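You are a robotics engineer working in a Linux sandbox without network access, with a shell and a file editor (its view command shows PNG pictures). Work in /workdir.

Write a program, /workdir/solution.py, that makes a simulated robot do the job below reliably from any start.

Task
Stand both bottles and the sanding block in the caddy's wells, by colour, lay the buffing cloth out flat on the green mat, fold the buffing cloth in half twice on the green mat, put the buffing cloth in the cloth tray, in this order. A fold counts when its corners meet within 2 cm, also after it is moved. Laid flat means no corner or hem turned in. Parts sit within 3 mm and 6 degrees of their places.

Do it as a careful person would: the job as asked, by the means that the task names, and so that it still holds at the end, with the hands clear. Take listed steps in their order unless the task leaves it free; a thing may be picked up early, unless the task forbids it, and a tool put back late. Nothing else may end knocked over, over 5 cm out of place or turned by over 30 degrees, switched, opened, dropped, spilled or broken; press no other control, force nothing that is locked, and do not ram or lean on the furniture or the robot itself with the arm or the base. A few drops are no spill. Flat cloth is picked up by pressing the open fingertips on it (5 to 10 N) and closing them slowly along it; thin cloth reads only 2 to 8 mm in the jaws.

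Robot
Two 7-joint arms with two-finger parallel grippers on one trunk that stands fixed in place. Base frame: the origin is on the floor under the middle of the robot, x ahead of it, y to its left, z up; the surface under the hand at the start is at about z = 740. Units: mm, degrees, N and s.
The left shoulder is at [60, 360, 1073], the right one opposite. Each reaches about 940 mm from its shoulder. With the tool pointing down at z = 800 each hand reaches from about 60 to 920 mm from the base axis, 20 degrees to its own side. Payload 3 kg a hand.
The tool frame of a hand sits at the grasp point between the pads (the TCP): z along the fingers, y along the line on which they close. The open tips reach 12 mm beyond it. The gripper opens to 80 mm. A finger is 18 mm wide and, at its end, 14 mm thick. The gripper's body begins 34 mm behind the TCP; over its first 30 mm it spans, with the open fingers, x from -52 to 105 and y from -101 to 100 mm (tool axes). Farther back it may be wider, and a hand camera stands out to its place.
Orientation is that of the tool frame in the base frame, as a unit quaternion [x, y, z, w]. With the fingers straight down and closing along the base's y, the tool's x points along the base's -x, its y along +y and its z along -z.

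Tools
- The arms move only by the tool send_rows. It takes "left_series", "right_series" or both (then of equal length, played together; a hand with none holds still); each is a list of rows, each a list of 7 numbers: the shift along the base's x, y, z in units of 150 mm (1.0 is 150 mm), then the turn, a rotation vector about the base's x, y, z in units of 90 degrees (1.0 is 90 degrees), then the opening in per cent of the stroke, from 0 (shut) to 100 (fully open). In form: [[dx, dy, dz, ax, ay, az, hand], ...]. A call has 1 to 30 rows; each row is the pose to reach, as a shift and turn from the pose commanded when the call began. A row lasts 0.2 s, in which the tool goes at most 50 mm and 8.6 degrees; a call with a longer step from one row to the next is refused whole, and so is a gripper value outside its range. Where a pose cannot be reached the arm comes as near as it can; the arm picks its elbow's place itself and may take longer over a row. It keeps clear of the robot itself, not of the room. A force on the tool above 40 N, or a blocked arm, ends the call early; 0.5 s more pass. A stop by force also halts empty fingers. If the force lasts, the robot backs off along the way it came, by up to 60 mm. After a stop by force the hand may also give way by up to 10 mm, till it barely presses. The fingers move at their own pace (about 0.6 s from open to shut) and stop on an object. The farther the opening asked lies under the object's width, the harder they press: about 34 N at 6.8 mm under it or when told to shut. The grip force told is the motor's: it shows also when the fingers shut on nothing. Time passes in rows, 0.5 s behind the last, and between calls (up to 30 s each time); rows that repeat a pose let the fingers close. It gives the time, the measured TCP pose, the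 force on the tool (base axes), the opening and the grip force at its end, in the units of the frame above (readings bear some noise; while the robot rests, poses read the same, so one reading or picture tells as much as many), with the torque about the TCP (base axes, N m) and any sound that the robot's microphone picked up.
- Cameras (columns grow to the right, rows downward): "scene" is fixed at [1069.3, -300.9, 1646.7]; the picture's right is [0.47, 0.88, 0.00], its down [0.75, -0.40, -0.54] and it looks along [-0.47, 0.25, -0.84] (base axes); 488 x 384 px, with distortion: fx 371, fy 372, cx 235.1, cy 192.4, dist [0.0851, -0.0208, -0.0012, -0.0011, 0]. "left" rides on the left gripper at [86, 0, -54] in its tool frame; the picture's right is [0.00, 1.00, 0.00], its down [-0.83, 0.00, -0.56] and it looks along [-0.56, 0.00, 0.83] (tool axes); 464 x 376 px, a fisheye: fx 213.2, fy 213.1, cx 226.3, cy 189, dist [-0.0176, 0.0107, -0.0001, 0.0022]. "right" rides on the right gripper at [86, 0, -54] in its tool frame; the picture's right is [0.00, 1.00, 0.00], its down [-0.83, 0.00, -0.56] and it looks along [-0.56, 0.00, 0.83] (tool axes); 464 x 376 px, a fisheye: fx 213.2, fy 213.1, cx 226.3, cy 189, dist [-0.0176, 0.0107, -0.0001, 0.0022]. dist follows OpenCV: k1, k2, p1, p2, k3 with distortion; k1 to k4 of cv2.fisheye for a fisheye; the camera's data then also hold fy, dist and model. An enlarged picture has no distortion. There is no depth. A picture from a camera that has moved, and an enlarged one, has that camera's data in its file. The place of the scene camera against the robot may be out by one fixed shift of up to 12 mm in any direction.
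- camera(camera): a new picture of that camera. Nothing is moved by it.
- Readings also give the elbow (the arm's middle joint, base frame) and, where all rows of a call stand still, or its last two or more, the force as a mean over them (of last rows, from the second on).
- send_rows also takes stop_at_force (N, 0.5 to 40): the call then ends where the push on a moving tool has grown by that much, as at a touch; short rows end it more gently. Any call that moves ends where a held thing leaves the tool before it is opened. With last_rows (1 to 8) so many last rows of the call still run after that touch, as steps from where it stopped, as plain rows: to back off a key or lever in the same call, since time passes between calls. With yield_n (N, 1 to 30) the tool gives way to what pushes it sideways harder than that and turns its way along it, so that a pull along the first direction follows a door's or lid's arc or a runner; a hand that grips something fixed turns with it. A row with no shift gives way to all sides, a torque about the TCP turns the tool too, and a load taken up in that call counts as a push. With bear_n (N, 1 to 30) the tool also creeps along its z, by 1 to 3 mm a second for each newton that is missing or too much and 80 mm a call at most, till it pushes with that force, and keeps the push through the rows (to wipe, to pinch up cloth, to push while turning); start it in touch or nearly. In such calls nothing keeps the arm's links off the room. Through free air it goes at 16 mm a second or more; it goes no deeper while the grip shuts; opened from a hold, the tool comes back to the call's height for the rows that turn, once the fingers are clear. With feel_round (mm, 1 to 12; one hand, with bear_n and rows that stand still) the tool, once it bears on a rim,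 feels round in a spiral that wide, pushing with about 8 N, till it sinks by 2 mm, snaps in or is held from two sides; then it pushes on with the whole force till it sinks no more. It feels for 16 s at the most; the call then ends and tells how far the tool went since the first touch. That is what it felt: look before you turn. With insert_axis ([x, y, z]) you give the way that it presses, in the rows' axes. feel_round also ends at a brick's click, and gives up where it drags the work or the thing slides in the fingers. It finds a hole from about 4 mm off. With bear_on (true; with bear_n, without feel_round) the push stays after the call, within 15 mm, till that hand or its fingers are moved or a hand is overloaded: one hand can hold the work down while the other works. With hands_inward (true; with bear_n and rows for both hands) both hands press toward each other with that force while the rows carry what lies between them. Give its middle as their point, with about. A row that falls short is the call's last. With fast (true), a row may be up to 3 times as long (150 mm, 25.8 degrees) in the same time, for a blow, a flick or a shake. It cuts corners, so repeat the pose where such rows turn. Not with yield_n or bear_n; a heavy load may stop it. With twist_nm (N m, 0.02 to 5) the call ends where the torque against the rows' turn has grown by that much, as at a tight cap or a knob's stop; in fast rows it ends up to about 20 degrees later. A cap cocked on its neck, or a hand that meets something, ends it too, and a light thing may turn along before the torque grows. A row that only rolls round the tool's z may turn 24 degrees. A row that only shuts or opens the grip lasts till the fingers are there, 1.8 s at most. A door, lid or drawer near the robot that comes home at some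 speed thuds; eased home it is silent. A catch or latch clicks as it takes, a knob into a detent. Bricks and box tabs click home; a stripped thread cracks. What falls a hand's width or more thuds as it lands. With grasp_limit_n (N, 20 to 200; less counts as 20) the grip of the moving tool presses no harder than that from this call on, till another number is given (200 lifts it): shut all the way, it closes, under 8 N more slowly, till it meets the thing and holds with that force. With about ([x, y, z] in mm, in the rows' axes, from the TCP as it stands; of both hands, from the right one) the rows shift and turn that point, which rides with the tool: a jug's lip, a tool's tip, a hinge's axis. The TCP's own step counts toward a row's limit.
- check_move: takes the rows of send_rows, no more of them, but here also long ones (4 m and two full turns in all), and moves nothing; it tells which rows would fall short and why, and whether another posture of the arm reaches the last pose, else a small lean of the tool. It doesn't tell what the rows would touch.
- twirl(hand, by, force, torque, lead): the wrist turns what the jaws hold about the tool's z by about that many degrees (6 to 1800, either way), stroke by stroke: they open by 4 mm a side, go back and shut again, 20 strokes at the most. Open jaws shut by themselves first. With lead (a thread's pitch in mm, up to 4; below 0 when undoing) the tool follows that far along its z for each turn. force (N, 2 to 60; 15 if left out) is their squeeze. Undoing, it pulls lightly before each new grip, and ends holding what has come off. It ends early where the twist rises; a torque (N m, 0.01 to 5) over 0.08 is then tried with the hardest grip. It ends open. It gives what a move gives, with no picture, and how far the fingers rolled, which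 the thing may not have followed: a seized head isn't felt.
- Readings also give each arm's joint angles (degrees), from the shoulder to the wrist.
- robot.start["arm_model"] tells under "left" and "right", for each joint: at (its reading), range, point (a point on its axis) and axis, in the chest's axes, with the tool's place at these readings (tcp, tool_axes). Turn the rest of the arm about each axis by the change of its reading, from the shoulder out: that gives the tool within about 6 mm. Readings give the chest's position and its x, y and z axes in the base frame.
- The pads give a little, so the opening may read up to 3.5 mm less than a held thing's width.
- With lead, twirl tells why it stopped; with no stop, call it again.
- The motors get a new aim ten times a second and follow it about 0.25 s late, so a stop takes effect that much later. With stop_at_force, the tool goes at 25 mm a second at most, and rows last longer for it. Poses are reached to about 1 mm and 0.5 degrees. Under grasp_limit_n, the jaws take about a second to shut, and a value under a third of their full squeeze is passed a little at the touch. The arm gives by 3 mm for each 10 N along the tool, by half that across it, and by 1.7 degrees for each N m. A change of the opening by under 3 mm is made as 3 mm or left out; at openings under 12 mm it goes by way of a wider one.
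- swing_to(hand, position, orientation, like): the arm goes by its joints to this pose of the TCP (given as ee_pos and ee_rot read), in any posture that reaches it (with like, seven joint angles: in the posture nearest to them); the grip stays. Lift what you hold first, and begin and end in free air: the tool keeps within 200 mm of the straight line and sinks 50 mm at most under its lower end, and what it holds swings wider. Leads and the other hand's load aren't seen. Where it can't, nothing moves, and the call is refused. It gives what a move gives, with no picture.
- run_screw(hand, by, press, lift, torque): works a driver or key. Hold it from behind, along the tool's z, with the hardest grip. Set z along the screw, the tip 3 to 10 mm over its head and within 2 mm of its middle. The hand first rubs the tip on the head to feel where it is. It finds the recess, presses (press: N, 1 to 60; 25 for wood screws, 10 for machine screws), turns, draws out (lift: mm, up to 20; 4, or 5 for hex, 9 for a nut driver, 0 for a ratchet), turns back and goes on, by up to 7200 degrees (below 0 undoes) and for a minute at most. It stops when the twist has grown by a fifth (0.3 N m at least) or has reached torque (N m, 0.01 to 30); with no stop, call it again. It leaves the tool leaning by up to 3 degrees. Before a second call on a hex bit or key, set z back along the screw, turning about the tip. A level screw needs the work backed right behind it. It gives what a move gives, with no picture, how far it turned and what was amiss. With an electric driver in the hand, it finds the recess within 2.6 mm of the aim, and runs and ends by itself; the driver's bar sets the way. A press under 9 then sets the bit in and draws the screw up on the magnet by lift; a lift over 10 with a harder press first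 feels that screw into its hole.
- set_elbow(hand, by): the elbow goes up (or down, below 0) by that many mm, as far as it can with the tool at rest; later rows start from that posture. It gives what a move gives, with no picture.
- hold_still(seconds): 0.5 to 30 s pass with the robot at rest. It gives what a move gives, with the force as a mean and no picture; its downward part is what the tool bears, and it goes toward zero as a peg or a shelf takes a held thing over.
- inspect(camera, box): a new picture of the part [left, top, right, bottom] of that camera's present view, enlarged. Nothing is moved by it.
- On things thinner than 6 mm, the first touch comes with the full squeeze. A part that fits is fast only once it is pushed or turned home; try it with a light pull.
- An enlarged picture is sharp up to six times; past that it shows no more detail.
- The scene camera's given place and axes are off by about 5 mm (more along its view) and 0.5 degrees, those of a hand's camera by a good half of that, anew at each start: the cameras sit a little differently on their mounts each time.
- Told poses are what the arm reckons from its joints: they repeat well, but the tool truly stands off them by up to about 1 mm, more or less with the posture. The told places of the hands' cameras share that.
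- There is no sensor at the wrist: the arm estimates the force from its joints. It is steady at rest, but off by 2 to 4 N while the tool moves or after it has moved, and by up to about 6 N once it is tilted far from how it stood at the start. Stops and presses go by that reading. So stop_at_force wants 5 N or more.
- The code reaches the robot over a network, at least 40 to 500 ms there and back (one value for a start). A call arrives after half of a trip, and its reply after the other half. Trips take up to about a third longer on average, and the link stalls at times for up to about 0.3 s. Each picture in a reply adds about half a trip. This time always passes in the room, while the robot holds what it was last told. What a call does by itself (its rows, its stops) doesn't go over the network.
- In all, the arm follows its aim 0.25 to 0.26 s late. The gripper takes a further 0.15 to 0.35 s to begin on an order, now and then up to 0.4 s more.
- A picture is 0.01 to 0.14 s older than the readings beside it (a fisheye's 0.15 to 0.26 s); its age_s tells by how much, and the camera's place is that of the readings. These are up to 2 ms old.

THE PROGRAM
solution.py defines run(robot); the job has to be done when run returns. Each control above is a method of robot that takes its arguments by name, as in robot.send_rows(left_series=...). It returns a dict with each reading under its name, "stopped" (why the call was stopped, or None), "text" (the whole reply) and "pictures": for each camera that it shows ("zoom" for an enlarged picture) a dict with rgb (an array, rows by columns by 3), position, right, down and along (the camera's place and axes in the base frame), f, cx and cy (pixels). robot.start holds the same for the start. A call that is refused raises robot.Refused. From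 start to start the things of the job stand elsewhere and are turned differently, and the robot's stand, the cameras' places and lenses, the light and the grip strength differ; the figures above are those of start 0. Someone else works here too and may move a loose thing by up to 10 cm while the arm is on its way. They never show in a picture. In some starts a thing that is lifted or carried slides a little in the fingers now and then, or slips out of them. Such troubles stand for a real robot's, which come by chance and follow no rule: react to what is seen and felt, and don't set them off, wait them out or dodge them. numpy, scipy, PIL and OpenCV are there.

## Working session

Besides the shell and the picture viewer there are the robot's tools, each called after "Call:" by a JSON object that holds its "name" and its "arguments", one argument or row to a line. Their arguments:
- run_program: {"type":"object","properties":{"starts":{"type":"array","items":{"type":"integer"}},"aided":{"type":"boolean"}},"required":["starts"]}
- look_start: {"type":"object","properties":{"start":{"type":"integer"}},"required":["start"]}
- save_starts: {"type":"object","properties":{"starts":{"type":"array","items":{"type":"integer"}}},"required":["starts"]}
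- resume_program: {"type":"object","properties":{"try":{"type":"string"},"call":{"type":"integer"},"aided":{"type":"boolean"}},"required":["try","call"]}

Start 0 reads:
t: 0.0
left_ee_pos: [628.0, 103.8, 1053.2]
left_ee_rot: [0.0, 1.0, 0.0, 0.0]
left_ft_force: [0.0, 0.0, 0.0]
left_moment: [0.0, 0.0, 0.0]
left_opening: 80.0
left_gripper_force: 0.1
left_joint angles: [19.3, 13.8, 5.4, 103.2, -1.5, 63.1, 25.2]
left_elbow: [203.9, 301.0, 1359.9]
right_ee_pos: [549.5, -328.9, 1015.7]
right_ee_rot: [0.0, 1.0, 0.0, 0.0]
right_ft_force: [0.0, 0.0, 0.0]
right_moment: [0.0, 0.0, 0.0]
right_opening: 80.0
right_gripper_force: 0.1
right_joint angles: [0.3, -5.9, 3.2, 134.1, 0.4, 51.8, 3.3]
right_elbow: [110.1, -354.9, 1396.0]
chest position: [0.1, 0.1, 1072.9]
chest axes: [[1.0, 0.0, 0.0], [0.0, 1.0, 0.0], [0.0, 0.0, 1.0]]
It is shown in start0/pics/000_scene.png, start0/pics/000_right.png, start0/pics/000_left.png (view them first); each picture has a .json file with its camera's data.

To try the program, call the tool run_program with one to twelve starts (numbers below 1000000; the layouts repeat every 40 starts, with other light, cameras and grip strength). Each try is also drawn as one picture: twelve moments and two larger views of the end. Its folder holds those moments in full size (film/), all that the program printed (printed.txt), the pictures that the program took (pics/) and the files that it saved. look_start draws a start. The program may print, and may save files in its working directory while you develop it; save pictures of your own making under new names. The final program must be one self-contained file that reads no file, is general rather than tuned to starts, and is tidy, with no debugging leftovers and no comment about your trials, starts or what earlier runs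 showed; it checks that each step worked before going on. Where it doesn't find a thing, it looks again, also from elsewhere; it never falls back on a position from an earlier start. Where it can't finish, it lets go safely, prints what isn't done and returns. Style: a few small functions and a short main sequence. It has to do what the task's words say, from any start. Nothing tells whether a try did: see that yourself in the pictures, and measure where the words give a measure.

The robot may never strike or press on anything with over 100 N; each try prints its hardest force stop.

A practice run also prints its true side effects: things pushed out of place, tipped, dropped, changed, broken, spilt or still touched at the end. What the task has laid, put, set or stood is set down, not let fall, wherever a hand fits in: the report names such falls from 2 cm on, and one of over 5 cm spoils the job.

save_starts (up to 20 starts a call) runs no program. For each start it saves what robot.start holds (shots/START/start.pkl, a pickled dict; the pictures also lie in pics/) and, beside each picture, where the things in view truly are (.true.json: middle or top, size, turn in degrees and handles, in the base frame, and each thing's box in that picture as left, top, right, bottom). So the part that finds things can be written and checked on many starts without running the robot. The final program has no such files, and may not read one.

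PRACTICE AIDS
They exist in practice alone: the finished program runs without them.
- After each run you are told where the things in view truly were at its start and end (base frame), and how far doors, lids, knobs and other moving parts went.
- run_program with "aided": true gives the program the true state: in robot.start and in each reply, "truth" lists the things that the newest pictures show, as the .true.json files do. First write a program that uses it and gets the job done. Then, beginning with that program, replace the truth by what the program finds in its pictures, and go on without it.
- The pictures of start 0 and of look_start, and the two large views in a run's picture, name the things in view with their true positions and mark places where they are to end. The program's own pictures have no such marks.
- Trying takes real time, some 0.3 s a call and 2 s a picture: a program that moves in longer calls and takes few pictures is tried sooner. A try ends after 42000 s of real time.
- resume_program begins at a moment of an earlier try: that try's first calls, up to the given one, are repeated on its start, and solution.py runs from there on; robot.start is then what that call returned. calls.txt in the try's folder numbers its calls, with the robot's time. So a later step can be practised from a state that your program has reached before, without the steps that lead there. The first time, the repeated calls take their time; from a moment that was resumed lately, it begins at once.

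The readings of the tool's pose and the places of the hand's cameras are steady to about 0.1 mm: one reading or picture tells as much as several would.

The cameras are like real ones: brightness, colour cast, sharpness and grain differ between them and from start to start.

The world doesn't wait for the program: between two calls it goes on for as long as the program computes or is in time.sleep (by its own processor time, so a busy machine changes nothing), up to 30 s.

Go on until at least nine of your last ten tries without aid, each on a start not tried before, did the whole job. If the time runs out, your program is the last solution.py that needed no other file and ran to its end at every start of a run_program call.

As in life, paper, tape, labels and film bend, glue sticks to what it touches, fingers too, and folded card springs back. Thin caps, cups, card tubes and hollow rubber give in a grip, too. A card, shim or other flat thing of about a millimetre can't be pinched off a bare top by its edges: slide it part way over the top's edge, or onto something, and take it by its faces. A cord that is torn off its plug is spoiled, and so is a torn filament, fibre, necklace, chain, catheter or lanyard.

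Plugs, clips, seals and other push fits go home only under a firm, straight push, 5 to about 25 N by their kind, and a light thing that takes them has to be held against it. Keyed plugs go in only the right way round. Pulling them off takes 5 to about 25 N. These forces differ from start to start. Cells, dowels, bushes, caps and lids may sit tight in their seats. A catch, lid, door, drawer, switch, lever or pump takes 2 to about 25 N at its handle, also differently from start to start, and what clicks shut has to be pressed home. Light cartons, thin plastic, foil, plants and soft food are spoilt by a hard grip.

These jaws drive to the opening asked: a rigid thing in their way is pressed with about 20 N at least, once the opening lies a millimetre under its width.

```bash
cd /workdir; ls -laR . | head -50; cat start0/pics/*.json; nproc; free -g; python3 -c "import cv2, scipy, numpy; print(cv2.__version__, scipy.__version__, numpy.__version__)"; python3 --version
```

```text
.:
total 16
drwxr-xr-x  4 agent agent 4096 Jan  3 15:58 .
drwxr-xr-x 22 root  root  4096 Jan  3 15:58 ..
drwxr-xr-x  2 agent agent 4096 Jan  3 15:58 pics
drwxr-xr-x  3 agent agent 4096 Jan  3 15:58 start0

./pics:
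total 8
drwxr-xr-x 2 agent agent 4096 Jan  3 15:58 .
drwxr-xr-x 4 agent agent 4096 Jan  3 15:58 ..

./start0:
total 12
drwxr-xr-x 3 agent agent 4096 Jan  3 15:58 .
drwxr-xr-x 4 agent agent 4096 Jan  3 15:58 ..
drwxr-xr-x 2 agent agent 4096 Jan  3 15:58 pics

./start0/pics:
total 824
drwxr-xr-x 2 agent agent   4096 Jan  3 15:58 .
drwxr-xr-x 3 agent agent   4096 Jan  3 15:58 ..
-rw-r--r-- 1 agent agent    267 Jan  1  1970 000_left.json
-rw-r--r-- 1 agent agent 245120 Jan  1  1970 000_left.png
-rw-r--r-- 1 agent agent    270 Jan  1  1970 000_right.json
-rw-r--r-- 1 agent agent 257595 Jan  1  1970 000_right.png
-rw-r--r-- 1 agent agent    277 Jan  1  1970 000_scene.json
-rw-r--r-- 1 agent agent 317015 Jan  1  1970 000_scene.png
{"position": [541.8, 103.4, 1107.0], "right": [-0.0007, 1.0, 0.0], "down": [0.8272, 0.0005, 0.5619], "along": [0.5619, 0.0004, -0.8272], "f": 213.2, "cx": 226.3, "cy": 189.0, "fy": 213.1, "dist": [-0.0176, 0.0107, -0.0001, 0.0022], "model": "fisheye", "age_s": 0.227}{"position": [463.6, -329.2, 1069.6], "right": [-0.0009, 1.0, -0.0001], "down": [0.8272, 0.0008, 0.562], "along": [0.562, 0.0004, -0.8272], "f": 213.2, "cx": 226.3, "cy": 189.0, "fy": 213.1, "dist": [-0.0176, 0.0107, -0.0001, 0.0022], "model": "fisheye", "age_s": 0.184}{"position": [1069.3, -300.9, 1646.7], "right": [0.4698, 0.8828, 0.0], "down": [0.7456, -0.3968, -0.5354], "along": [-0.4727, 0.2516, -0.8446], "f": 371.0, "cx": 235.1, "cy": 192.4, "fy": 372.0, "dist": [0.0851, -0.0208, -0.0012, -0.0011, 0], "model": "radial", "age_s": 0.017}2
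               total        used        free      shared  buff/cache   available
Mem:               3           0           3           0           0           3
Swap:              0           0           0
4.12.0 1.16.1 2.3.5
Python 3.13.15
```

View /workdir/start0/pics/000_scene.png

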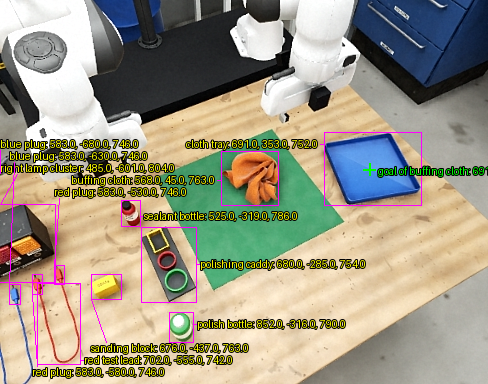

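View /workdir/start0/pics/000_right.png

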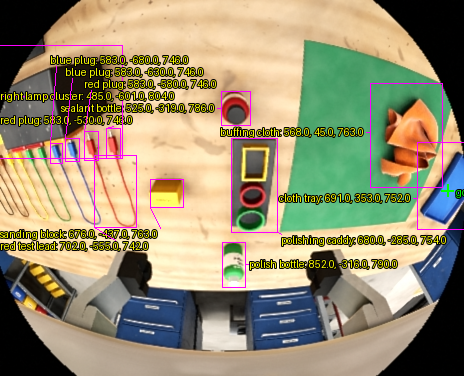

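View /workdir/start0/pics/000_left.png

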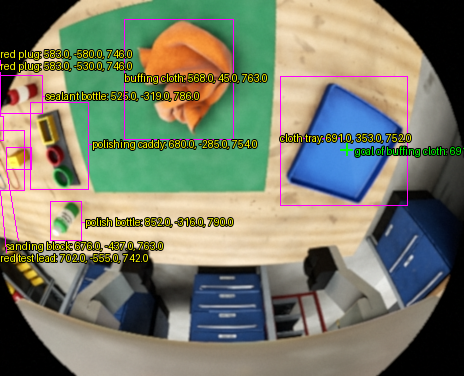

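Call:
{"name": "save_starts", "arguments": {
  "starts": [0,1,2,3,4,5,6,7,8,9,10,11,12,13,14,15,16,17,18,19]
}}

```text
shots/0: start.pkl, pics/000_scene.true.json, pics/000_right.true.json, pics/000_left.true.json
shots/1: start.pkl, pics/000_scene.true.json, pics/000_right.true.json, pics/000_left.true.json
shots/2: start.pkl, pics/000_scene.true.json, pics/000_right.true.json, pics/000_left.true.json
shots/3: start.pkl, pics/000_scene.true.json, pics/000_right.true.json, pics/000_left.true.json
shots/4: start.pkl, pics/000_scene.true.json, pics/000_right.true.json, pics/000_left.true.json
shots/5: start.pkl, pics/000_scene.true.json, pics/000_right.true.json, pics/000_left.true.json
shots/6: start.pkl, pics/000_scene.true.json, pics/000_right.true.json, pics/000_left.true.json
shots/7: start.pkl, pics/000_scene.true.json, pics/000_right.true.json, pics/000_left.true.json
shots/8: start.pkl, pics/000_scene.true.json, pics/000_right.true.json, pics/000_left.true.json
shots/9: start.pkl, pics/000_scene.true.json, pics/000_right.true.json, pics/000_left.true.json
shots/10: start.pkl, pics/000_scene.true.json, pics/000_right.true.json, pics/000_left.true.json
shots/11: start.pkl, pics/000_scene.true.json, pics/000_right.true.json, pics/000_left.true.json
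shots/12: start.pkl, pics/000_scene.true.json, pics/000_right.true.json, pics/000_left.true.json
shots/13: start.pkl, pics/000_scene.true.json, pics/000_right.true.json, pics/000_left.true.json
shots/14: start.pkl, pics/000_scene.true.json, pics/000_right.true.json, pics/000_left.true.json
shots/15: start.pkl, pics/000_scene.true.json, pics/000_right.true.json, pics/000_left.true.json
shots/16: start.pkl, pics/000_scene.true.json, pics/000_right.true.json, pics/000_left.true.json
shots/17: start.pkl, pics/000_scene.true.json, pics/000_right.true.json, pics/000_left.true.json
shots/18: start.pkl, pics/000_scene.true.json, pics/000_right.true.json, pics/000_left.true.json
shots/19: start.pkl, pics/000_scene.true.json, pics/000_right.true.json, pics/000_left.true.json
```

```bash
cd /workdir; ls shots/0 shots/0/pics; cat shots/0/pics/000_scene.true.json; echo; python3 -c "
import pickle
d=pickle.load(open('shots/0/start.pkl','rb'))
for k,v in d.items():
    if k=='pictures':
        for c,p in v.items(): print(c,{a:(b if a!='rgb' else b.shape) for a,b in p.items()})
    else: print(k,repr(v))
"
mkdir -p dev; cat > dev/mont.py <<'E'
import sys,cv2,numpy as np
def mont(files,out,cols,scale=1.0,labels=None):
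    ims=[]
    for i,f in enumerate(files):
        im=cv2.imread(f) if isinstance(f,str) else f
        if scale!=1: im=cv2.resize(im,None,fx=scale,fy=scale,interpolation=cv2.INTER_CUBIC if scale>1 else cv2.INTER_AREA)
        else: im=im.copy()
        l=labels[i] if labels else (f[-28:] if isinstance(f,str) else str(i))
        cv2.putText(im,l,(3,14),0,0.45,(0,0,0),3);cv2.putText(im,l,(3,14),0,0.45,(255,255,255),1)
        ims.append(im)
    h=max(i.shape[0] for i in ims);w=max(i.shape[1] for i in ims)
    rows=(len(ims)+cols-1)//cols
    M=np.zeros((rows*h,cols*w,3),np.uint8)
    for i,im in enumerate(ims):
        M[(i//cols)*h:(i//cols)*h+im.shape[0],(i%cols)*w:(i%cols)*w+im.shape[1]]=im
    cv2.imwrite(out,M)
if __name__=='__main__':
    mont(sys.argv[4:],sys.argv[1],int(sys.argv[2]),float(sys.argv[3]))
E
python3 dev/mont.py dev/m1.png 4 1 $(for i in 0 1 2 3 4 5 6 7 8 9 10 11; do echo shots/$i/pics/000_scene.png; done)
python3 dev/mont.py dev/m2.png 4 1 $(for i in 12 13 14 15 16 17 18 19; do echo shots/$i/pics/000_scene.png; done)
```

```text
shots/0:
pics
start.pkl

shots/0/pics:
000_left.json
000_left.png
000_left.true.json
000_right.json
000_right.png
000_right.true.json
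000_scene.json
000_scene.png
000_scene.true.json
{"time_s": 0.0, "things": [{"name": "polish bottle", "centre": [852.0, -316.0, 790.0], "size": [44.0, 44.0, 100.0], "yaw": -155.0, "tilt": 0, "foot_top_z": [740.0, 840.0], "box": [169, 312, 193, 342]}, {"name": "sealant bottle", "centre": [525.0, -319.0, 786.0], "size": [34.0, 34.0, 92.0], "yaw": 58.0, "tilt": 0, "foot_top_z": [740.0, 832.0], "box": [121, 200, 140, 226]}, {"name": "sanding block", "centre": [676.0, -437.0, 763.0], "size": [50.0, 30.0, 46.0], "yaw": -91.0, "tilt": 0, "foot_top_z": [740.0, 786.0], "box": [91, 274, 121, 299]}, {"name": "buffing cloth", "centre": [568.0, 45.0, 763.0], "corners": [[663.0, 52.0, 767.0], [533.0, 113.0, 744.0], [469.0, 40.0, 753.0], [570.0, -28.0, 755.0]], "top_z": 816.0, "own_corners": [[608.0, -19.0, 743.0], [663.0, 52.0, 767.0], [519.0, 28.0, 743.0], [504.0, -41.0, 753.0]], "lies_open": 0.22, "box": [221, 151, 278, 205]}, {"name": "green mat", "top": [609.0, -15.0, 742.0], "size": [390.0, 370.0], "yaw": 90.0}, {"name": "cloth tray", "top": [691.0, 353.0, 744.0], "size": [204.0, 204.0], "yaw": 73.0}, {"name": "polishing caddy", "centre": [680.0, -285.0, 754.0], "size": [190.0, 72.0, 28.0], "yaw": -180.0, "tilt": 0, "foot_top_z": [740.0, 768.0], "box": [141, 227, 196, 302]}, {"name": "red plug", "centre": [583.0, -530.0, 746.0], "size": [13.0, 13.0, 52.0], "yaw": 90.0, "tilt": 90, "foot_top_z": [740.0, 753.0], "box": [54, 265, 64, 284]}, {"name": "right lamp cluster", "centre": [485.0, -601.0, 804.0], "size": [150.0, 98.0, 128.0], "yaw": 90.0, "tilt": 0, "foot_top_z": [740.0, 868.0], "box": [-21, 204, 55, 282]}, {"name": "red plug", "centre": [583.0, -580.0, 746.0], "size": [13.0, 13.0, 52.0], "yaw": 90.0, "tilt": 90, "foot_top_z": [740.0, 753.0], "box": [32, 274, 42, 294]}, {"name":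 "red test lead", "centre": [702.0, -555.0, 742.0], "corners": [[779.0, -576.0, 742.0], [779.0, -539.0, 742.0], [607.0, -530.0, 746.0], [607.0, -580.0, 746.0]], "top_z": 746.0, "box": [37, 283, 80, 364]}, {"name": "cloth tray", "centre": [691.0, 353.0, 752.0], "size": [210.0, 210.0, 25.0], "yaw": 73.0, "tilt": 0, "foot_top_z": [740.0, 765.0], "box": [324, 132, 421, 205]}, {"name": "blue plug", "centre": [583.0, -630.0, 746.0], "size": [13.0, 13.0, 52.0], "yaw": 90.0, "tilt": 90, "foot_top_z": [740.0, 753.0], "box": [9, 284, 20, 304]}, {"name": "blue plug", "centre": [583.0, -680.0, 746.0], "size": [13.0, 13.0, 52.0], "yaw": 90.0, "tilt": 90, "foot_top_z": [740.0, 753.0], "box": [-14, 294, -3, 316]}]}
stopped None
text 't: 0.0\nleft_ee_pos: [628.0, 103.8, 1053.2]\nleft_ee_rot: [0.0, 1.0, 0.0, 0.0]\nleft_ft_force: [0.0, 0.0, 0.0]\nleft_moment: [0.0, 0.0, 0.0]\nleft_opening: 80.0\nleft_gripper_force: 0.1\nleft_joint angles: [19.3, 13.8, 5.4, 103.2, -1.5, 63.1, 25.2]\nleft_elbow: [203.9, 301.0, 1359.9]\nright_ee_pos: [549.5, -328.9, 1015.7]\nright_ee_rot: [0.0, 1.0, 0.0, 0.0]\nright_ft_force: [0.0, 0.0, 0.0]\nright_moment: [0.0, 0.0, 0.0]\nright_opening: 80.0\nright_gripper_force: 0.1\nright_joint angles: [0.3, -5.9, 3.2, 134.1, 0.4, 51.8, 3.3]\nright_elbow: [110.1, -354.9, 1396.0]\nchest position: [0.1, 0.1, 1072.9]\nchest axes: [[1.0, 0.0, 0.0], [0.0, 1.0, 0.0], [0.0, 0.0, 1.0]]'
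t 0.0
left_ee_pos [628.0, 103.8, 1053.2]
left_ee_rot [0.0, 1.0, 0.0, 0.0]
left_ft_force [0.0, 0.0, 0.0]
left_moment [0.0, 0.0, 0.0]
left_opening 80.0
left_gripper_force 0.1
left_joint angles [19.3, 13.8, 5.4, 103.2, -1.5, 63.1, 25.2]
left_elbow [203.9, 301.0, 1359.9]
right_ee_pos [549.5, -328.9, 1015.7]
right_ee_rot [0.0, 1.0, 0.0, 0.0]
right_ft_force [0.0, 0.0, 0.0]
right_moment [0.0, 0.0, 0.0]
right_opening 80.0
right_gripper_force 0.1
right_joint angles [0.3, -5.9, 3.2, 134.1, 0.4, 51.8, 3.3]
right_elbow [110.1, -354.9, 1396.0]
chest position [0.1, 0.1, 1072.9]
chest axes [[1.0, 0.0, 0.0], [0.0, 1.0, 0.0], [0.0, 0.0, 1.0]]
scene {'position': array([1069.3, -300.9, 1646.7]), 'right': array([0.4698, 0.8828, 0.    ]), 'down': array([ 0.7456, -0.3968, -0.5354]), 'along': array([-0.4727,  0.2516, -0.8446]), 'f': 371.0, 'cx': 235.1, 'cy': 192.4, 'fy': 372.0, 'dist': array([ 0.0851, -0.0208, -0.0012, -0.0011,  0.    ]), 'model': 'radial', 'age_s': 0.017, 'rgb': (384, 488, 3)}
right {'position': array([ 463.6, -329.2, 1069.6]), 'right': array([-9.e-04,  1.e+00, -1.e-04]), 'down': array([8.272e-01, 8.000e-04, 5.620e-01]), 'along': array([ 5.620e-01,  4.000e-04, -8.272e-01]), 'f': 213.2, 'cx': 226.3, 'cy': 189.0, 'fy': 213.1, 'dist': array([-0.0176,  0.0107, -0.0001,  0.0022]), 'model': 'fisheye', 'age_s': 0.184, 'rgb': (376, 464, 3)}
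left {'position': array([ 541.8,  103.4, 1107. ]), 'right': array([-7.e-04,  1.e+00,  0.e+00]), 'down': array([8.272e-01, 5.000e-04, 5.619e-01]), 'along': array([ 5.619e-01,  4.000e-04, -8.272e-01]), 'f': 213.2, 'cx': 226.3, 'cy': 189.0, 'fy': 213.1, 'dist': array([-0.0176,  0.0107, -0.0001,  0.0022]), 'model': 'fisheye', 'age_s': 0.227, 'rgb': (376, 464, 3)}
arm_model {'left': {'at': [19.34, 13.8, 5.39, 103.15, -1.46, 63.12, 25.25], 'range': [[-164.0, 164.0], [-99.0, 99.0], [-164.0, 164.0], [6.0, 174.0], [-164.0, 164.0], [-33.0, 179.0], [-209.0, 119.0]], 'point': [[60.0, 360.0, 0.0], [60.0, 360.0, 0.0], [131.1, 335.0, 306.9], [203.8, 301.3, 287.3], [548.3, 141.3, 187.2], [548.3, 141.3, 187.2], [627.9, 103.8, 80.2]], 'axis': [[0.0, 0.0, -1.0], [0.3312, 0.9436, 0.0], [-0.2251, 0.079, -0.9711], [0.4158, 0.9092, -0.0224], [-0.8068, 0.3802, 0.4523], [0.4263, 0.9046, 0.0002], [0.0, -0.0002, 1.0]], 'slides': [False, False, False, False, False, False, False], 'tcp': [627.9, 103.8, -19.8], 'tool_axes': [[-1.0, -0.0002, 0.0], [-0.0002, 1.0, 0.0002], [0.0, 0.0002, -1.0]]}, 'right': {'at': [0.34, -5.86, 3.24, 134.11, 0.41, 51.75, 3.29], 'range': [[-164.0, 164.0], [-99.0, 99.0], [-164.0, 164.0], [6.0, 174.0], [-164.0, 164.0], [-33.0, 179.0], [-209.0, 119.0]], 'point': [[60.0, -360.0, 0.0], [60.0, -360.0, 0.0], [27.7, -360.2, 314.3], [109.6, -355.0, 322.8], [461.6, -334.1, 149.8], [461.6, -334.1, 149.8], [549.5, -329.1, 42.8]], 'axis': [[0.0, 0.0, 1.0], [-0.006, 1.0, 0.0], [-0.1021, -0.0006, 0.9948], [-0.0621, 0.9981, -0.0058], [0.784, 0.0452, -0.6191], [-0.0577, 0.9983, -0.0001], [-0.0001, -0.0001, -1.0]], 'slides': [False, False, False, False, False, False, False], 'tcp': [549.5, -329.1, -57.2], 'tool_axes': [[-1.0, -0.0003, 0.0001], [-0.0003, 1.0, -0.0001], [-0.0001, -0.0001, -1.0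]]}}
```

View /workdir/dev/m1.png

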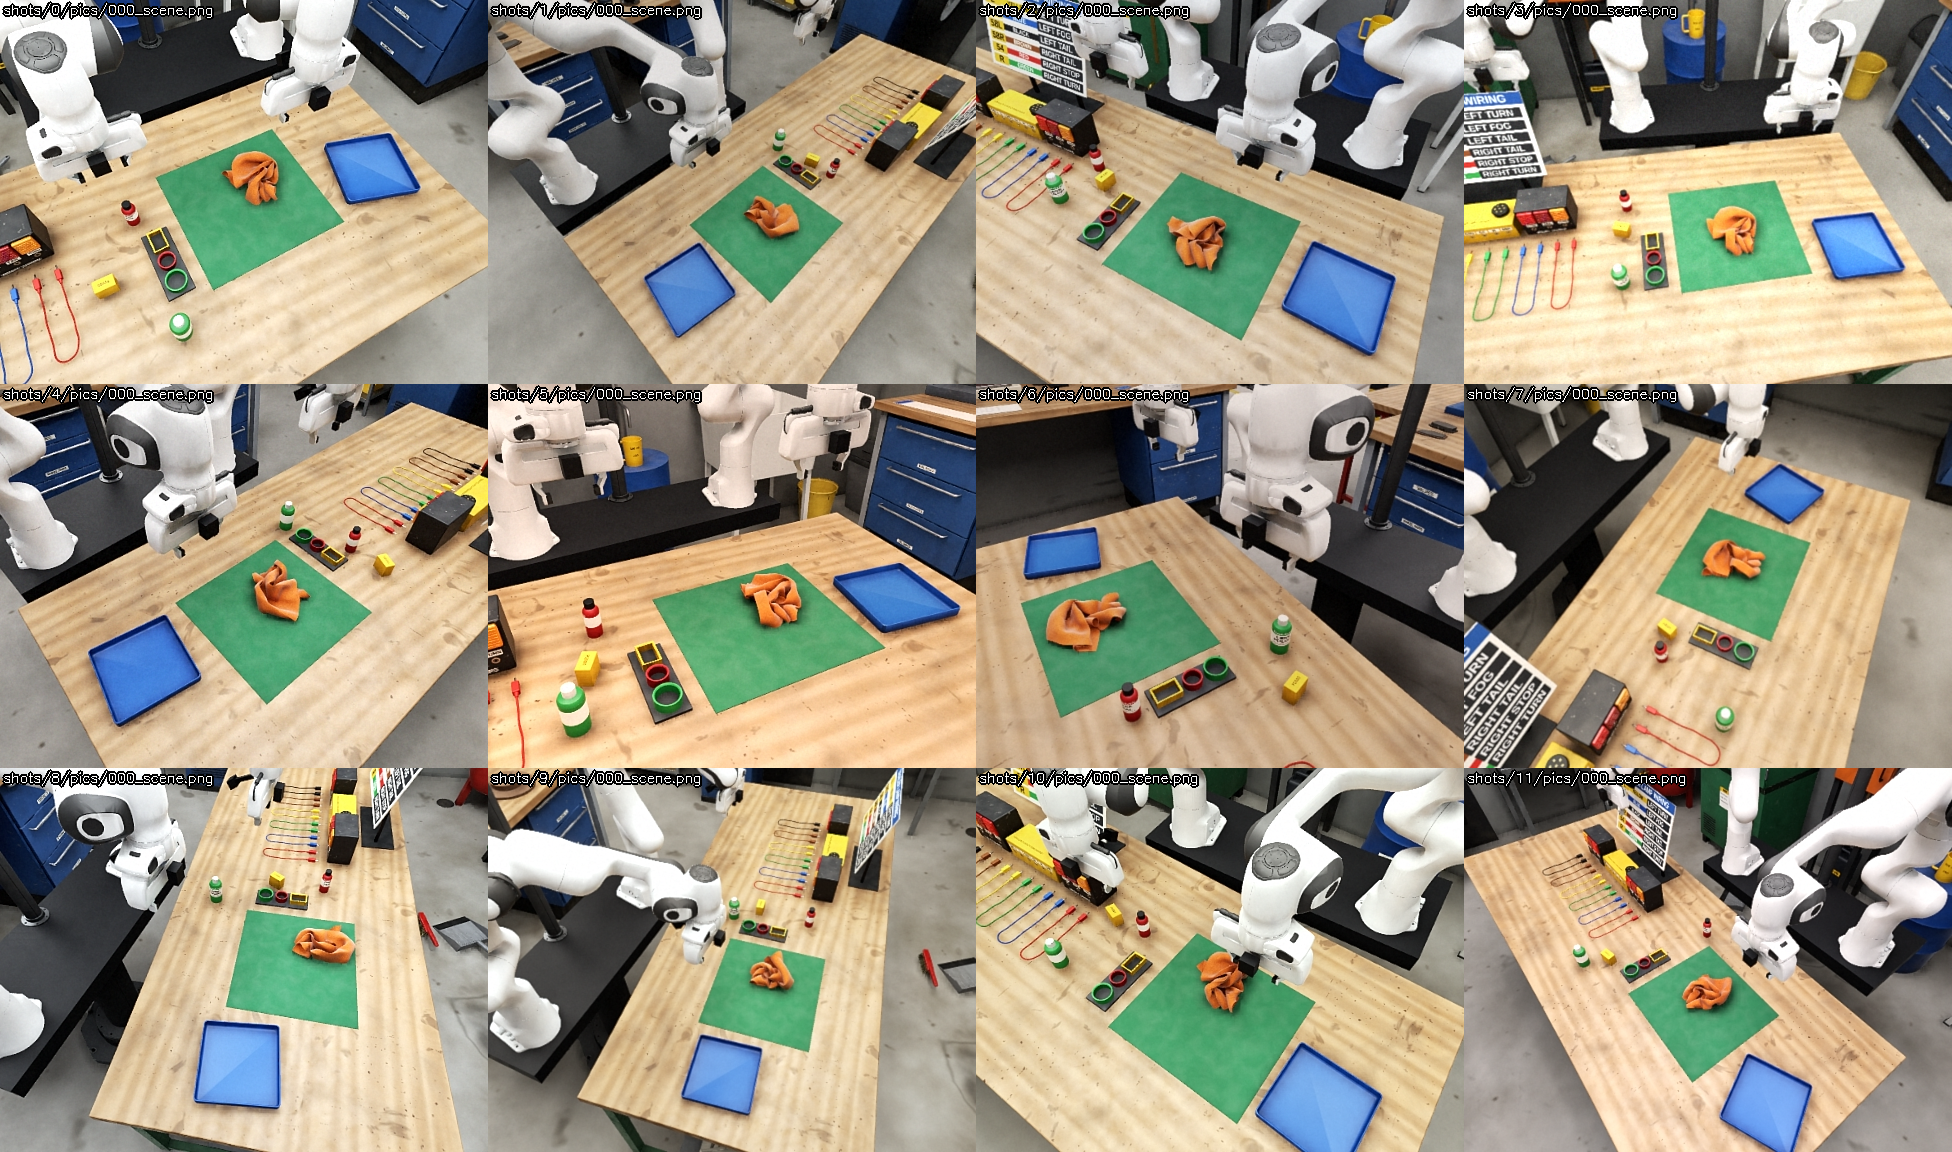

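View /workdir/dev/m2.png

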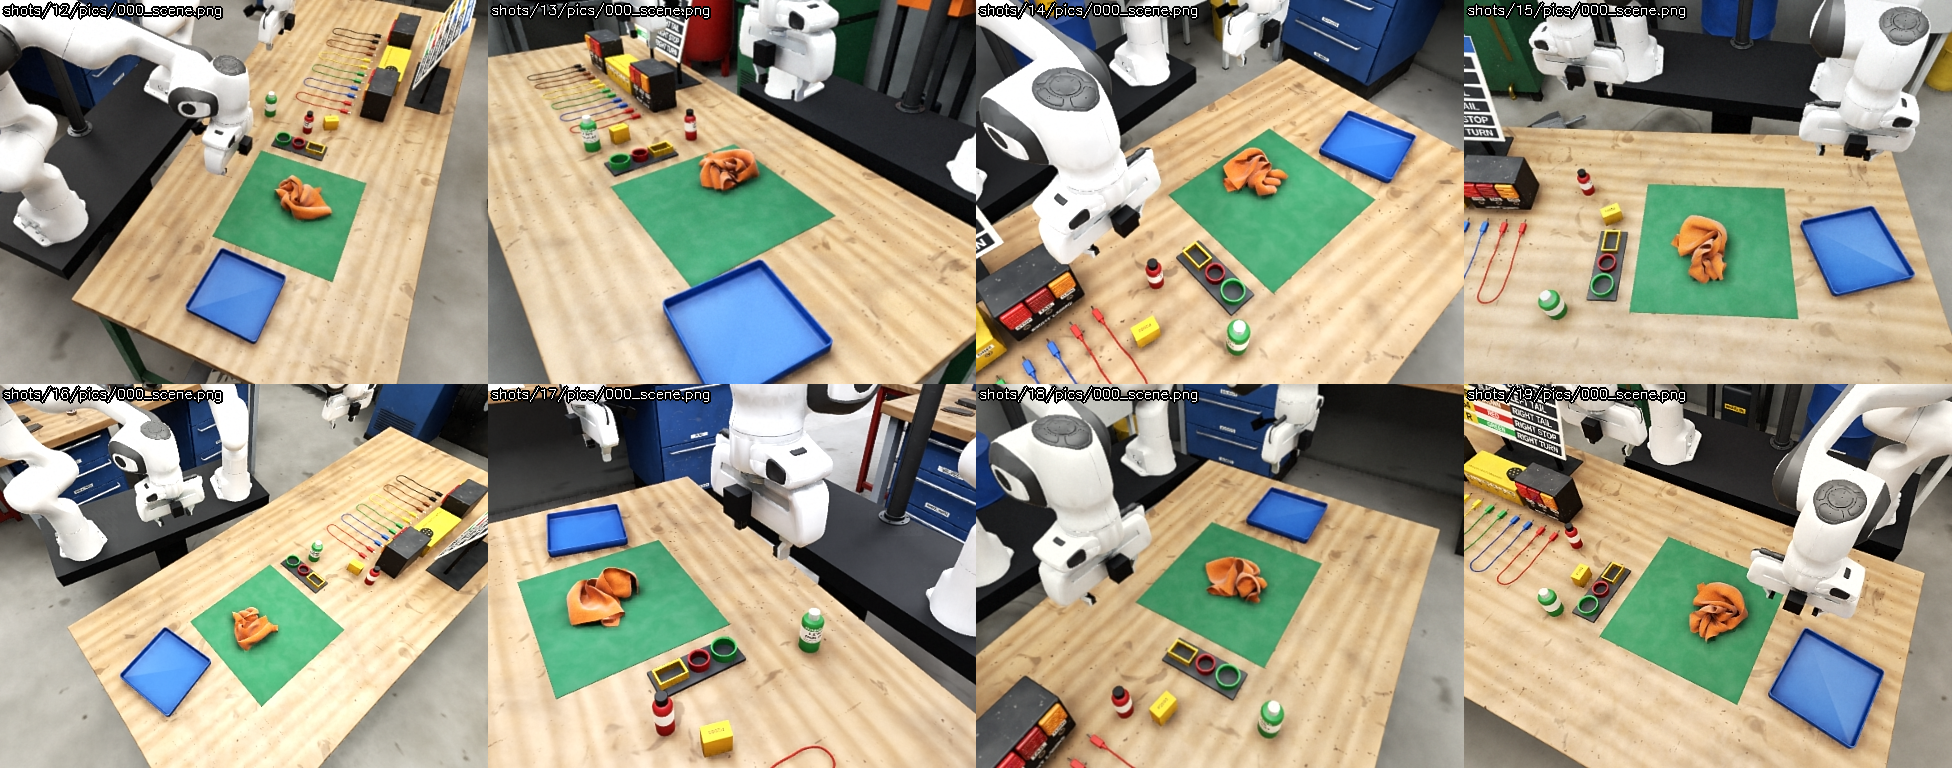

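```bash
cd /workdir; cat > dev/tab.py <<'E'
import json,pickle,sys,numpy as np,glob
for s in range(40):
    try: d=pickle.load(open(f'shots/{s}/start.pkl','rb'))
    except: continue
    T={}
    for c in ['scene','left','right']:
        for t in json.load(open(f'shots/{s}/pics/000_{c}.true.json'))['things']:
            T.setdefault(t['name']+('_top' if 'top' in t else ''),t)
    print('---',s,'L',d['left_ee_pos'],d['left_ee_rot'],'R',d['right_ee_pos'],d['right_ee_rot'],'chest',d['chest position'],'cam',d['pictures']['scene']['position'],d['pictures']['scene']['f'],d['pictures']['scene']['rgb'].shape,d['pictures']['left']['rgb'].shape,d['pictures']['left']['f'],d['pictures']['left']['model'])
    o=[]
    for n in ['polish bottle','sealant bottle','sanding block','polishing caddy','green mat_top','cloth tray']:
        t=T.get(n)
        if t: o.append(f"{n[:7]} {[int(v) for v in t.get('centre',t.get('top'))]} {[int(v) for v in t['size']]} {int(t['yaw'])}")
    print('  '+' | '.join(o))
    t=T['buffing cloth']; print('  cloth',t['centre'],t['top_z'],t['lies_open'],[[int(v) for v in c] for c in t['own_corners']])
E
python3 dev/tab.py
```

```text
--- 0 L [628.0, 103.8, 1053.2] [0.0, 1.0, 0.0, 0.0] R [549.5, -328.9, 1015.7] [0.0, 1.0, 0.0, 0.0] chest [0.1, 0.1, 1072.9] cam [1069.3 -300.9 1646.7] 371.0 (384, 488, 3) (376, 464, 3) 213.2 fisheye
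  polish  [852, -316, 790] [44, 44, 100] -155 | sealant [525, -319, 786] [34, 34, 92] 58 | sanding [676, -437, 763] [50, 30, 46] -91 | polishi [680, -285, 754] [190, 72, 28] -180 | green m [609, -15, 742] [390, 370] 90 | cloth t [691, 353, 752] [210, 210, 25] 73
  cloth [568.0, 45.0, 763.0] 816.0 0.22 [[608, -19, 743], [663, 52, 767], [519, 28, 743], [504, -41, 753]]
--- 1 L [303.1, 702.2, 1018.2] [0.0, 1.0, 0.0, 0.0] R [481.2, -62.7, 1030.4] [-0.001, 1.0, 0.0, 0.0] chest [-0.1, -0.1, 1072.9] cam [ 955.7 -453.3 1698.8] 302.3 (384, 488, 3) (376, 464, 3) 213.2 fisheye
  polish  [469, 362, 790] [44, 44, 100] 165 | sealant [713, 391, 786] [34, 34, 92] 54 | sanding [623, 385, 763] [50, 30, 46] 14 | green m [676, 40, 742] [390, 370] -90 | cloth t [654, -304, 752] [210, 210, 25] -99
  cloth [671.0, 64.0, 763.0] 818.0 0.23 [[608, 93, 746], [598, 2, 760], [724, 95, 743], [688, 166, 743]]
--- 2 L [583.5, 181.8, 1032.8] [-0.001, 1.0, 0.0, 0.0] R [501.9, -273.4, 1055.5] [0.0, 1.0, 0.0, -0.001] chest [-0.2, 0.0, 1073.0] cam [1118.7  389.8 1596. ] 378.8 (384, 488, 3) (376, 464, 3) 213.2 fisheye
  polish  [721, -370, 790] [44, 44, 100] 135 | sealant [567, -362, 786] [34, 34, 92] -12 | sanding [612, -292, 763] [50, 30, 46] 175 | polishi [711, -193, 754] [190, 72, 28] -178 | green m [634, 75, 742] [390, 370] 92 | cloth t [601, 428, 752] [210, 210, 25] 91
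  cloth [644.0, 59.0, 766.0] 810.0 0.21 [[698, 51, 743], [709, 137, 757], [622, 4, 762], [640, -50, 743]]
--- 3 L [509.8, 166.0, 1045.3] [0.0, 1.0, -0.001, 0.002] R [312.3, -695.2, 1091.7] [0.0, 1.0, 0.001, 0.0] chest [-0.0, 0.1, 1073.0] cam [1295.5 -212.4 1739. ] 356.0 (384, 488, 3) (376, 464, 3) 213.2 fisheye
  polish  [803, -377, 790] [44, 44, 100] 156 | sealant [525, -371, 786] [34, 34, 92] -92 | sanding [627, -382, 763] [50, 30, 46] -106 | green m [650, -18, 742] [390, 370] 93 | cloth t [747, 351, 752] [210, 210, 25] 92
  cloth [662.0, -13.0, 762.0] 800.0 0.23 [[716, -37, 743], [752, 25, 758], [599, -42, 743], [603, -103, 747]]
--- 4 L [566.8, 291.9, 1092.0] [0.0, 1.0, 0.0, 0.0] R [604.1, -181.1, 1050.2] [0.0, 1.0, 0.0, 0.0] chest [-0.0, -0.1, 1073.0] cam [1047.9 -504.  1574.5] 357.3 (384, 488, 3) (376, 464, 3) 213.2 fisheye
  polish  [500, 271, 790] [44, 44, 100] -180 | sealant [717, 332, 786] [34, 34, 92] 171 | sanding [834, 325, 763] [50, 30, 46] 152 | polishi [645, 258, 754] [190, 72, 28] -4 | green m [695, -17, 742] [390, 370] -94 | cloth t [596, -376, 752] [210, 210, 25] -103
  cloth [665.0, 28.0, 765.0] 816.0 0.23 [[630, 94, 743], [582, 19, 763], [744, 19, 743], [751, 83, 754]]
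--- 5 L [658.8, 199.5, 1070.5] [0.0, 1.0, 0.0, 0.0] R [495.3, -269.2, 1053.2] [0.0, 1.0, 0.0, 0.0] chest [0.1, -0.0, 1073.0] cam [1299.8 -394.9 1370.8] 418.9 (384, 488, 3) (376, 464, 3) 213.2 fisheye
  polish  [763, -383, 790] [44, 44, 100] -50 | sealant [537, -292, 786] [34, 34, 92] -34 | sanding [659, -336, 763] [50, 30, 46] -30 | polishi [736, -225, 754] [190, 72, 28] 176 | green m [686, 50, 742] [390, 370] 86 | cloth t [773, 383, 752] [210, 210, 25] 80
  cloth [646.0, 117.0, 762.0] 801.0 0.24 [[696, 48, 743], [738, 115, 757], [568, 120, 743], [608, 59, 754]]
--- 6 L [620.2, 121.0, 1069.5] [0.0, 1.0, 0.0, 0.0] R [471.5, -326.7, 1088.5] [0.0, 1.0, 0.0, 0.0] chest [-0.2, -0.0, 1072.9] cam [1088.4  457.3 1481.3] 403.1 (384, 488, 3) (376, 464, 3) 213.2 fisheye
  polish  [523, 111, 790] [44, 44, 100] 143 | sealant [874, 12, 786] [34, 34, 92] 113 | sanding [604, 213, 763] [50, 30, 46] -174 | polishi [744, 44, 754] [190, 72, 28] -14 | green m [748, -235, 742] [390, 370] -104
  cloth [796.0, -281.0, 759.0] 798.0 0.27 [[747, -244, 743], [695, -300, 768], [840, -295, 743], [838, -186, 743]]
--- 7 L [604.8, 223.2, 1012.7] [0.0, 1.0, 0.0, 0.0] R [351.4, -662.1, 1034.7] [0.0, 1.0, 0.001, -0.001] chest [-0.0, -0.0, 1073.0] cam [ 973.8 -619.7 1788.2] 389.6 (384, 488, 3) (376, 464, 3) 213.2 fisheye
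  polish  [906, -379, 790] [44, 44, 100] 58 | sealant [674, -315, 786] [34, 34, 92] 119 | sanding [645, -244, 763] [50, 30, 46] -7 | green m [705, 66, 742] [390, 370] 96 | cloth t [700, 440, 752] [210, 210, 25] 76
  cloth [686.0, 74.0, 761.0] 800.0 0.23 [[751, 57, 743], [772, 139, 759], [653, 61, 759], [629, -25, 752]]
--- 8 L [515.8, 377.0, 1065.8] [0.0, 1.0, 0.0, 0.0] R [408.0, -43.7, 1087.4] [-0.001, 1.0, -0.001, 0.0] chest [0.0, -0.0, 1072.8] cam [ 765.4 -520.4 1616.9] 329.5 (384, 488, 3) (376, 464, 3) 213.2 fisheye
  polish  [382, 305, 790] [44, 44, 100] 10 | sealant [747, 486, 786] [34, 34, 92] 31 | sanding [571, 453, 763] [50, 30, 46] -23 | polishi [614, 381, 754] [190, 72, 28] 10 | green m [728, 127, 742] [390, 370] -80
  cloth [795.0, 211.0, 761.0] 796.0 0.24 [[737, 230, 743], [708, 159, 754], [852, 227, 746], [837, 322, 754]]
--- 9 L [271.5, 722.7, 1004.4] [0.0, 1.0, 0.0, 0.0] R [533.8, -22.8, 1030.1] [0.0, 1.0, 0.0, 0.0] chest [-0.0, 0.0, 1072.9] cam [ 901.6 -695.6 1943.8] 394.1 (384, 488, 3) (376, 464, 3) 213.2 fisheye
  polish  [442, 392, 790] [44, 44, 100] 20 | sealant [742, 475, 786] [34, 34, 92] -79 | sanding [531, 466, 763] [50, 30, 46] 99 | green m [695, 104, 742] [390, 370] -82 | cloth t [690, -249, 752] [210, 210, 25] -79
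  cloth [697.0, 166.0, 764.0] 818.0 0.21 [[642, 178, 743], [634, 95, 753], [737, 210, 743], [690, 285, 751]]
--- 10 L [609.1, 182.4, 1011.6] [-0.001, 1.0, 0.0, 0.0] R [593.5, -278.3, 1000.0] [0.0, 1.0, 0.0, 0.0] chest [0.0, -0.0, 1073.0] cam [1036.2  336.5 1685.6] 394.7 (384, 488, 3) (376, 464, 3) 213.2 fisheye
  polish  [723, -358, 790] [44, 44, 100] -23 | sealant [512, -224, 786] [34, 34, 92] -68 | sanding [518, -330, 763] [50, 30, 46] 68 | polishi [680, -178, 754] [190, 72, 28] 177 | green m [627, 96, 742] [390, 370] 87 | cloth t [695, 418, 752] [210, 210, 25] 85
  cloth [532.0, 72.0, 763.0] 816.0 0.21 [[583, 62, 743], [606, 138, 762], [506, 39, 754], [528, -27, 746]]
--- 11 L [601.5, 279.6, 1035.0] [0.001, 1.0, 0.0, 0.0] R [482.9, -697.7, 1037.0] [-0.001, 1.0, 0.0, -0.001] chest [-0.1, -0.0, 1072.9] cam [1075.2  605.4 1777.6] 325.7 (384, 488, 3) (376, 464, 3) 213.2 fisheye
  polish  [938, -283, 790] [44, 44, 100] -44 | sealant [469, -95, 786] [34, 34, 92] 95 | sanding [856, -231, 763] [50, 30, 46] -79 | green m [698, 151, 742] [390, 370] 88 | cloth t [759, 524, 752] [210, 210, 25] 113
  cloth [661.0, 138.0, 764.0] 817.0 0.23 [[701, 85, 743], [754, 136, 759], [579, 119, 743], [617, 55, 746]]
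--- 12 L [451.2, 344.0, 1091.0] [0.0, 1.0, 0.0, 0.0] R [532.0, -135.2, 1038.8] [0.0, 1.0, -0.001, 0.0] chest [-0.1, -0.0, 1072.9] cam [ 892.3 -823.9 1874.2] 437.7 (384, 488, 3) (376, 464, 3) 213.2 fisheye
  polish  [434, 390, 790] [44, 44, 100] -80 | sealant [597, 360, 786] [34, 34, 92] -23 | sanding [666, 415, 763] [50, 30, 46] 30 | polishi [600, 270, 754] [190, 72, 28] 2 | green m [680, 2, 742] [390, 370] -88 | cloth t [650, -344, 752] [210, 210, 25] -91
  cloth [685.0, 35.0, 764.0] 817.0 0.22 [[624, 109, 743], [599, 32, 760], [769, 46, 743], [734, 107, 764]]
--- 13 L [583.9, 157.2, 1055.0] [0.0, 1.0, 0.0, 0.0] R [633.2, -287.7, 1042.3] [0.0, 1.0, 0.0, 0.0] chest [0.0, -0.1, 1073.0] cam [1092.8  687.9 1359.8] 416.6 (384, 488, 3) (376, 464, 3) 213.2 fisheye
  polish  [783, -376, 790] [44, 44, 100] 135 | sealant [525, -263, 786] [34, 34, 92] -147 | sanding [701, -372, 763] [50, 30, 46] 3 | polishi [700, -238, 754] [190, 72, 28] 178 | green m [638, 34, 742] [390, 370] 88 | cloth t [811, 352, 752] [210, 210, 25] 83
  cloth [554.0, -41.0, 761.0] 796.0 0.23 [[608, -46, 743], [618, 29, 766], [522, -80, 743], [559, -147, 748]]
--- 14 L [537.7, 280.0, 1049.0] [0.0, 1.0, 0.0, 0.0] R [646.5, -263.5, 1016.7] [0.0, 1.0, 0.0, 0.0] chest [-0.1, 0.0, 1073.1] cam [1009.3 -450.4 1567.7] 392.8 (384, 488, 3) (376, 464, 3) 213.2 fisheye
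  polish  [871, -199, 790] [44, 44, 100] -47 | sealant [648, -206, 786] [34, 34, 92] 137 | sanding [717, -303, 763] [50, 30, 46] -109 | polishi [738, -111, 754] [190, 72, 28] 171 | green m [709, 166, 742] [390, 370] 81
  cloth [632.0, 199.0, 761.0] 799.0 0.22 [[674, 166, 743], [711, 243, 762], [582, 173, 743], [610, 106, 743]]
--- 15 L [634.8, 279.2, 1056.4] [0.001, 1.0, 0.001, 0.0] R [529.6, -310.2, 1051.7] [-0.003, 1.0, -0.002, -0.001] chest [-0.0, 0.0, 1073.0] cam [1232.    88.5 1681.5] 396.6 (384, 488, 3) (376, 464, 3) 213.2 fisheye
  polish  [963, -307, 790] [44, 44, 100] 12 | sealant [617, -353, 786] [34, 34, 92] -155 | sanding [695, -257, 763] [50, 30, 46] -53 | polishi [830, -226, 754] [190, 72, 28] -172 | green m [724, 32, 742] [390, 370] 98 | cloth t [680, 388, 752] [210, 210, 25] 114
  cloth [751.0, 13.0, 763.0] 816.0 0.22 [[817, -12, 743], [830, 68, 770], [699, -29, 749], [746, -82, 745]]
--- 16 L [271.1, 723.2, 1080.6] [0.0, 1.0, 0.0, 0.001] R [407.8, -48.0, 1069.1] [0.0, 1.0, -0.001, -0.003] chest [-0.0, -0.1, 1073.1] cam [1142.8 -235.6 1789.2] 321.1 (384, 488, 3) (376, 464, 3) 213.2 fisheye
  polish  [577, 442, 790] [44, 44, 100] 43 | sealant [776, 553, 786] [34, 34, 92] -138 | sanding [706, 540, 763] [50, 30, 46] -161 | green m [739, 107, 742] [390, 370] -79
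  cloth [726.0, 51.0, 761.0] 808.0 0.2 [[687, 90, 743], [637, 21, 757], [748, 90, 748], [761, 142, 745]]
--- 17 L [578.5, 239.5, 1085.9] [0.0, 1.0, 0.0, 0.0] R [596.6, -343.0, 1026.5] [0.0, 1.0, 0.0, 0.0] chest [-0.1, 0.1, 1073.1] cam [ 919.4  637.5 1419. ] 416.9 (384, 488, 3) (376, 464, 3) 213.2 fisheye
  polish  [415, 230, 790] [44, 44, 100] 165 | sealant [756, 223, 786] [34, 34, 92] -2 | sanding [703, 303, 763] [50, 30, 46] -20 | polishi [640, 143, 754] [190, 72, 28] -5 | green m [688, -132, 742] [390, 370] -95 | cloth t [635, -473, 752] [210, 210, 25] -107
  cloth [708.0, -158.0, 763.0] 820.0 0.23 [[641, -127, 743], [624, -213, 756], [750, -129, 743], [723, -56, 744]]
--- 18 L [649.4, 252.4, 1016.8] [0.0, 1.0, 0.0, 0.0] R [605.5, -310.4, 1008.2] [0.0, 1.0, 0.0, 0.0] chest [-0.2, 0.2, 1073.0] cam [1017.9 -556.2 1513.8] 362.8 (384, 488, 3) (376, 464, 3) 213.2 fisheye
  polish  [940, -252, 790] [44, 44, 100] -38 | sealant [683, -404, 786] [34, 34, 92] -77 | sanding [752, -359, 763] [50, 30, 46] 88 | polishi [754, -226, 754] [190, 72, 28] -173 | green m [653, 34, 742] [390, 370] 97 | cloth t [626, 388, 752] [210, 210, 25] 98
  cloth [674.0, 37.0, 765.0] 821.0 0.22 [[719, -6, 743], [745, 62, 767], [589, 20, 743], [618, -48, 757]]
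--- 19 L [646.5, 247.0, 1014.4] [0.0, 1.0, 0.0, 0.0] R [476.9, -274.6, 1094.4] [0.0, 1.0, 0.0, 0.0] chest [-0.0, -0.1, 1073.0] cam [1052.9  234.2 1676.2] 370.6 (384, 488, 3) (376, 464, 3) 213.2 fisheye
  polish  [782, -337, 790] [44, 44, 100] -44 | sealant [570, -417, 786] [34, 34, 92] 25 | sanding [668, -325, 763] [50, 30, 46] -177 | polishi [678, -252, 754] [190, 72, 28] 179 | green m [613, 19, 742] [390, 370] 89 | cloth t [669, 390, 752] [210, 210, 25] 82
  cloth [602.0, 72.0, 761.0] 811.0 0.23 [[646, 25, 743], [697, 83, 753], [543, 54, 743], [544, -17, 744]]
```

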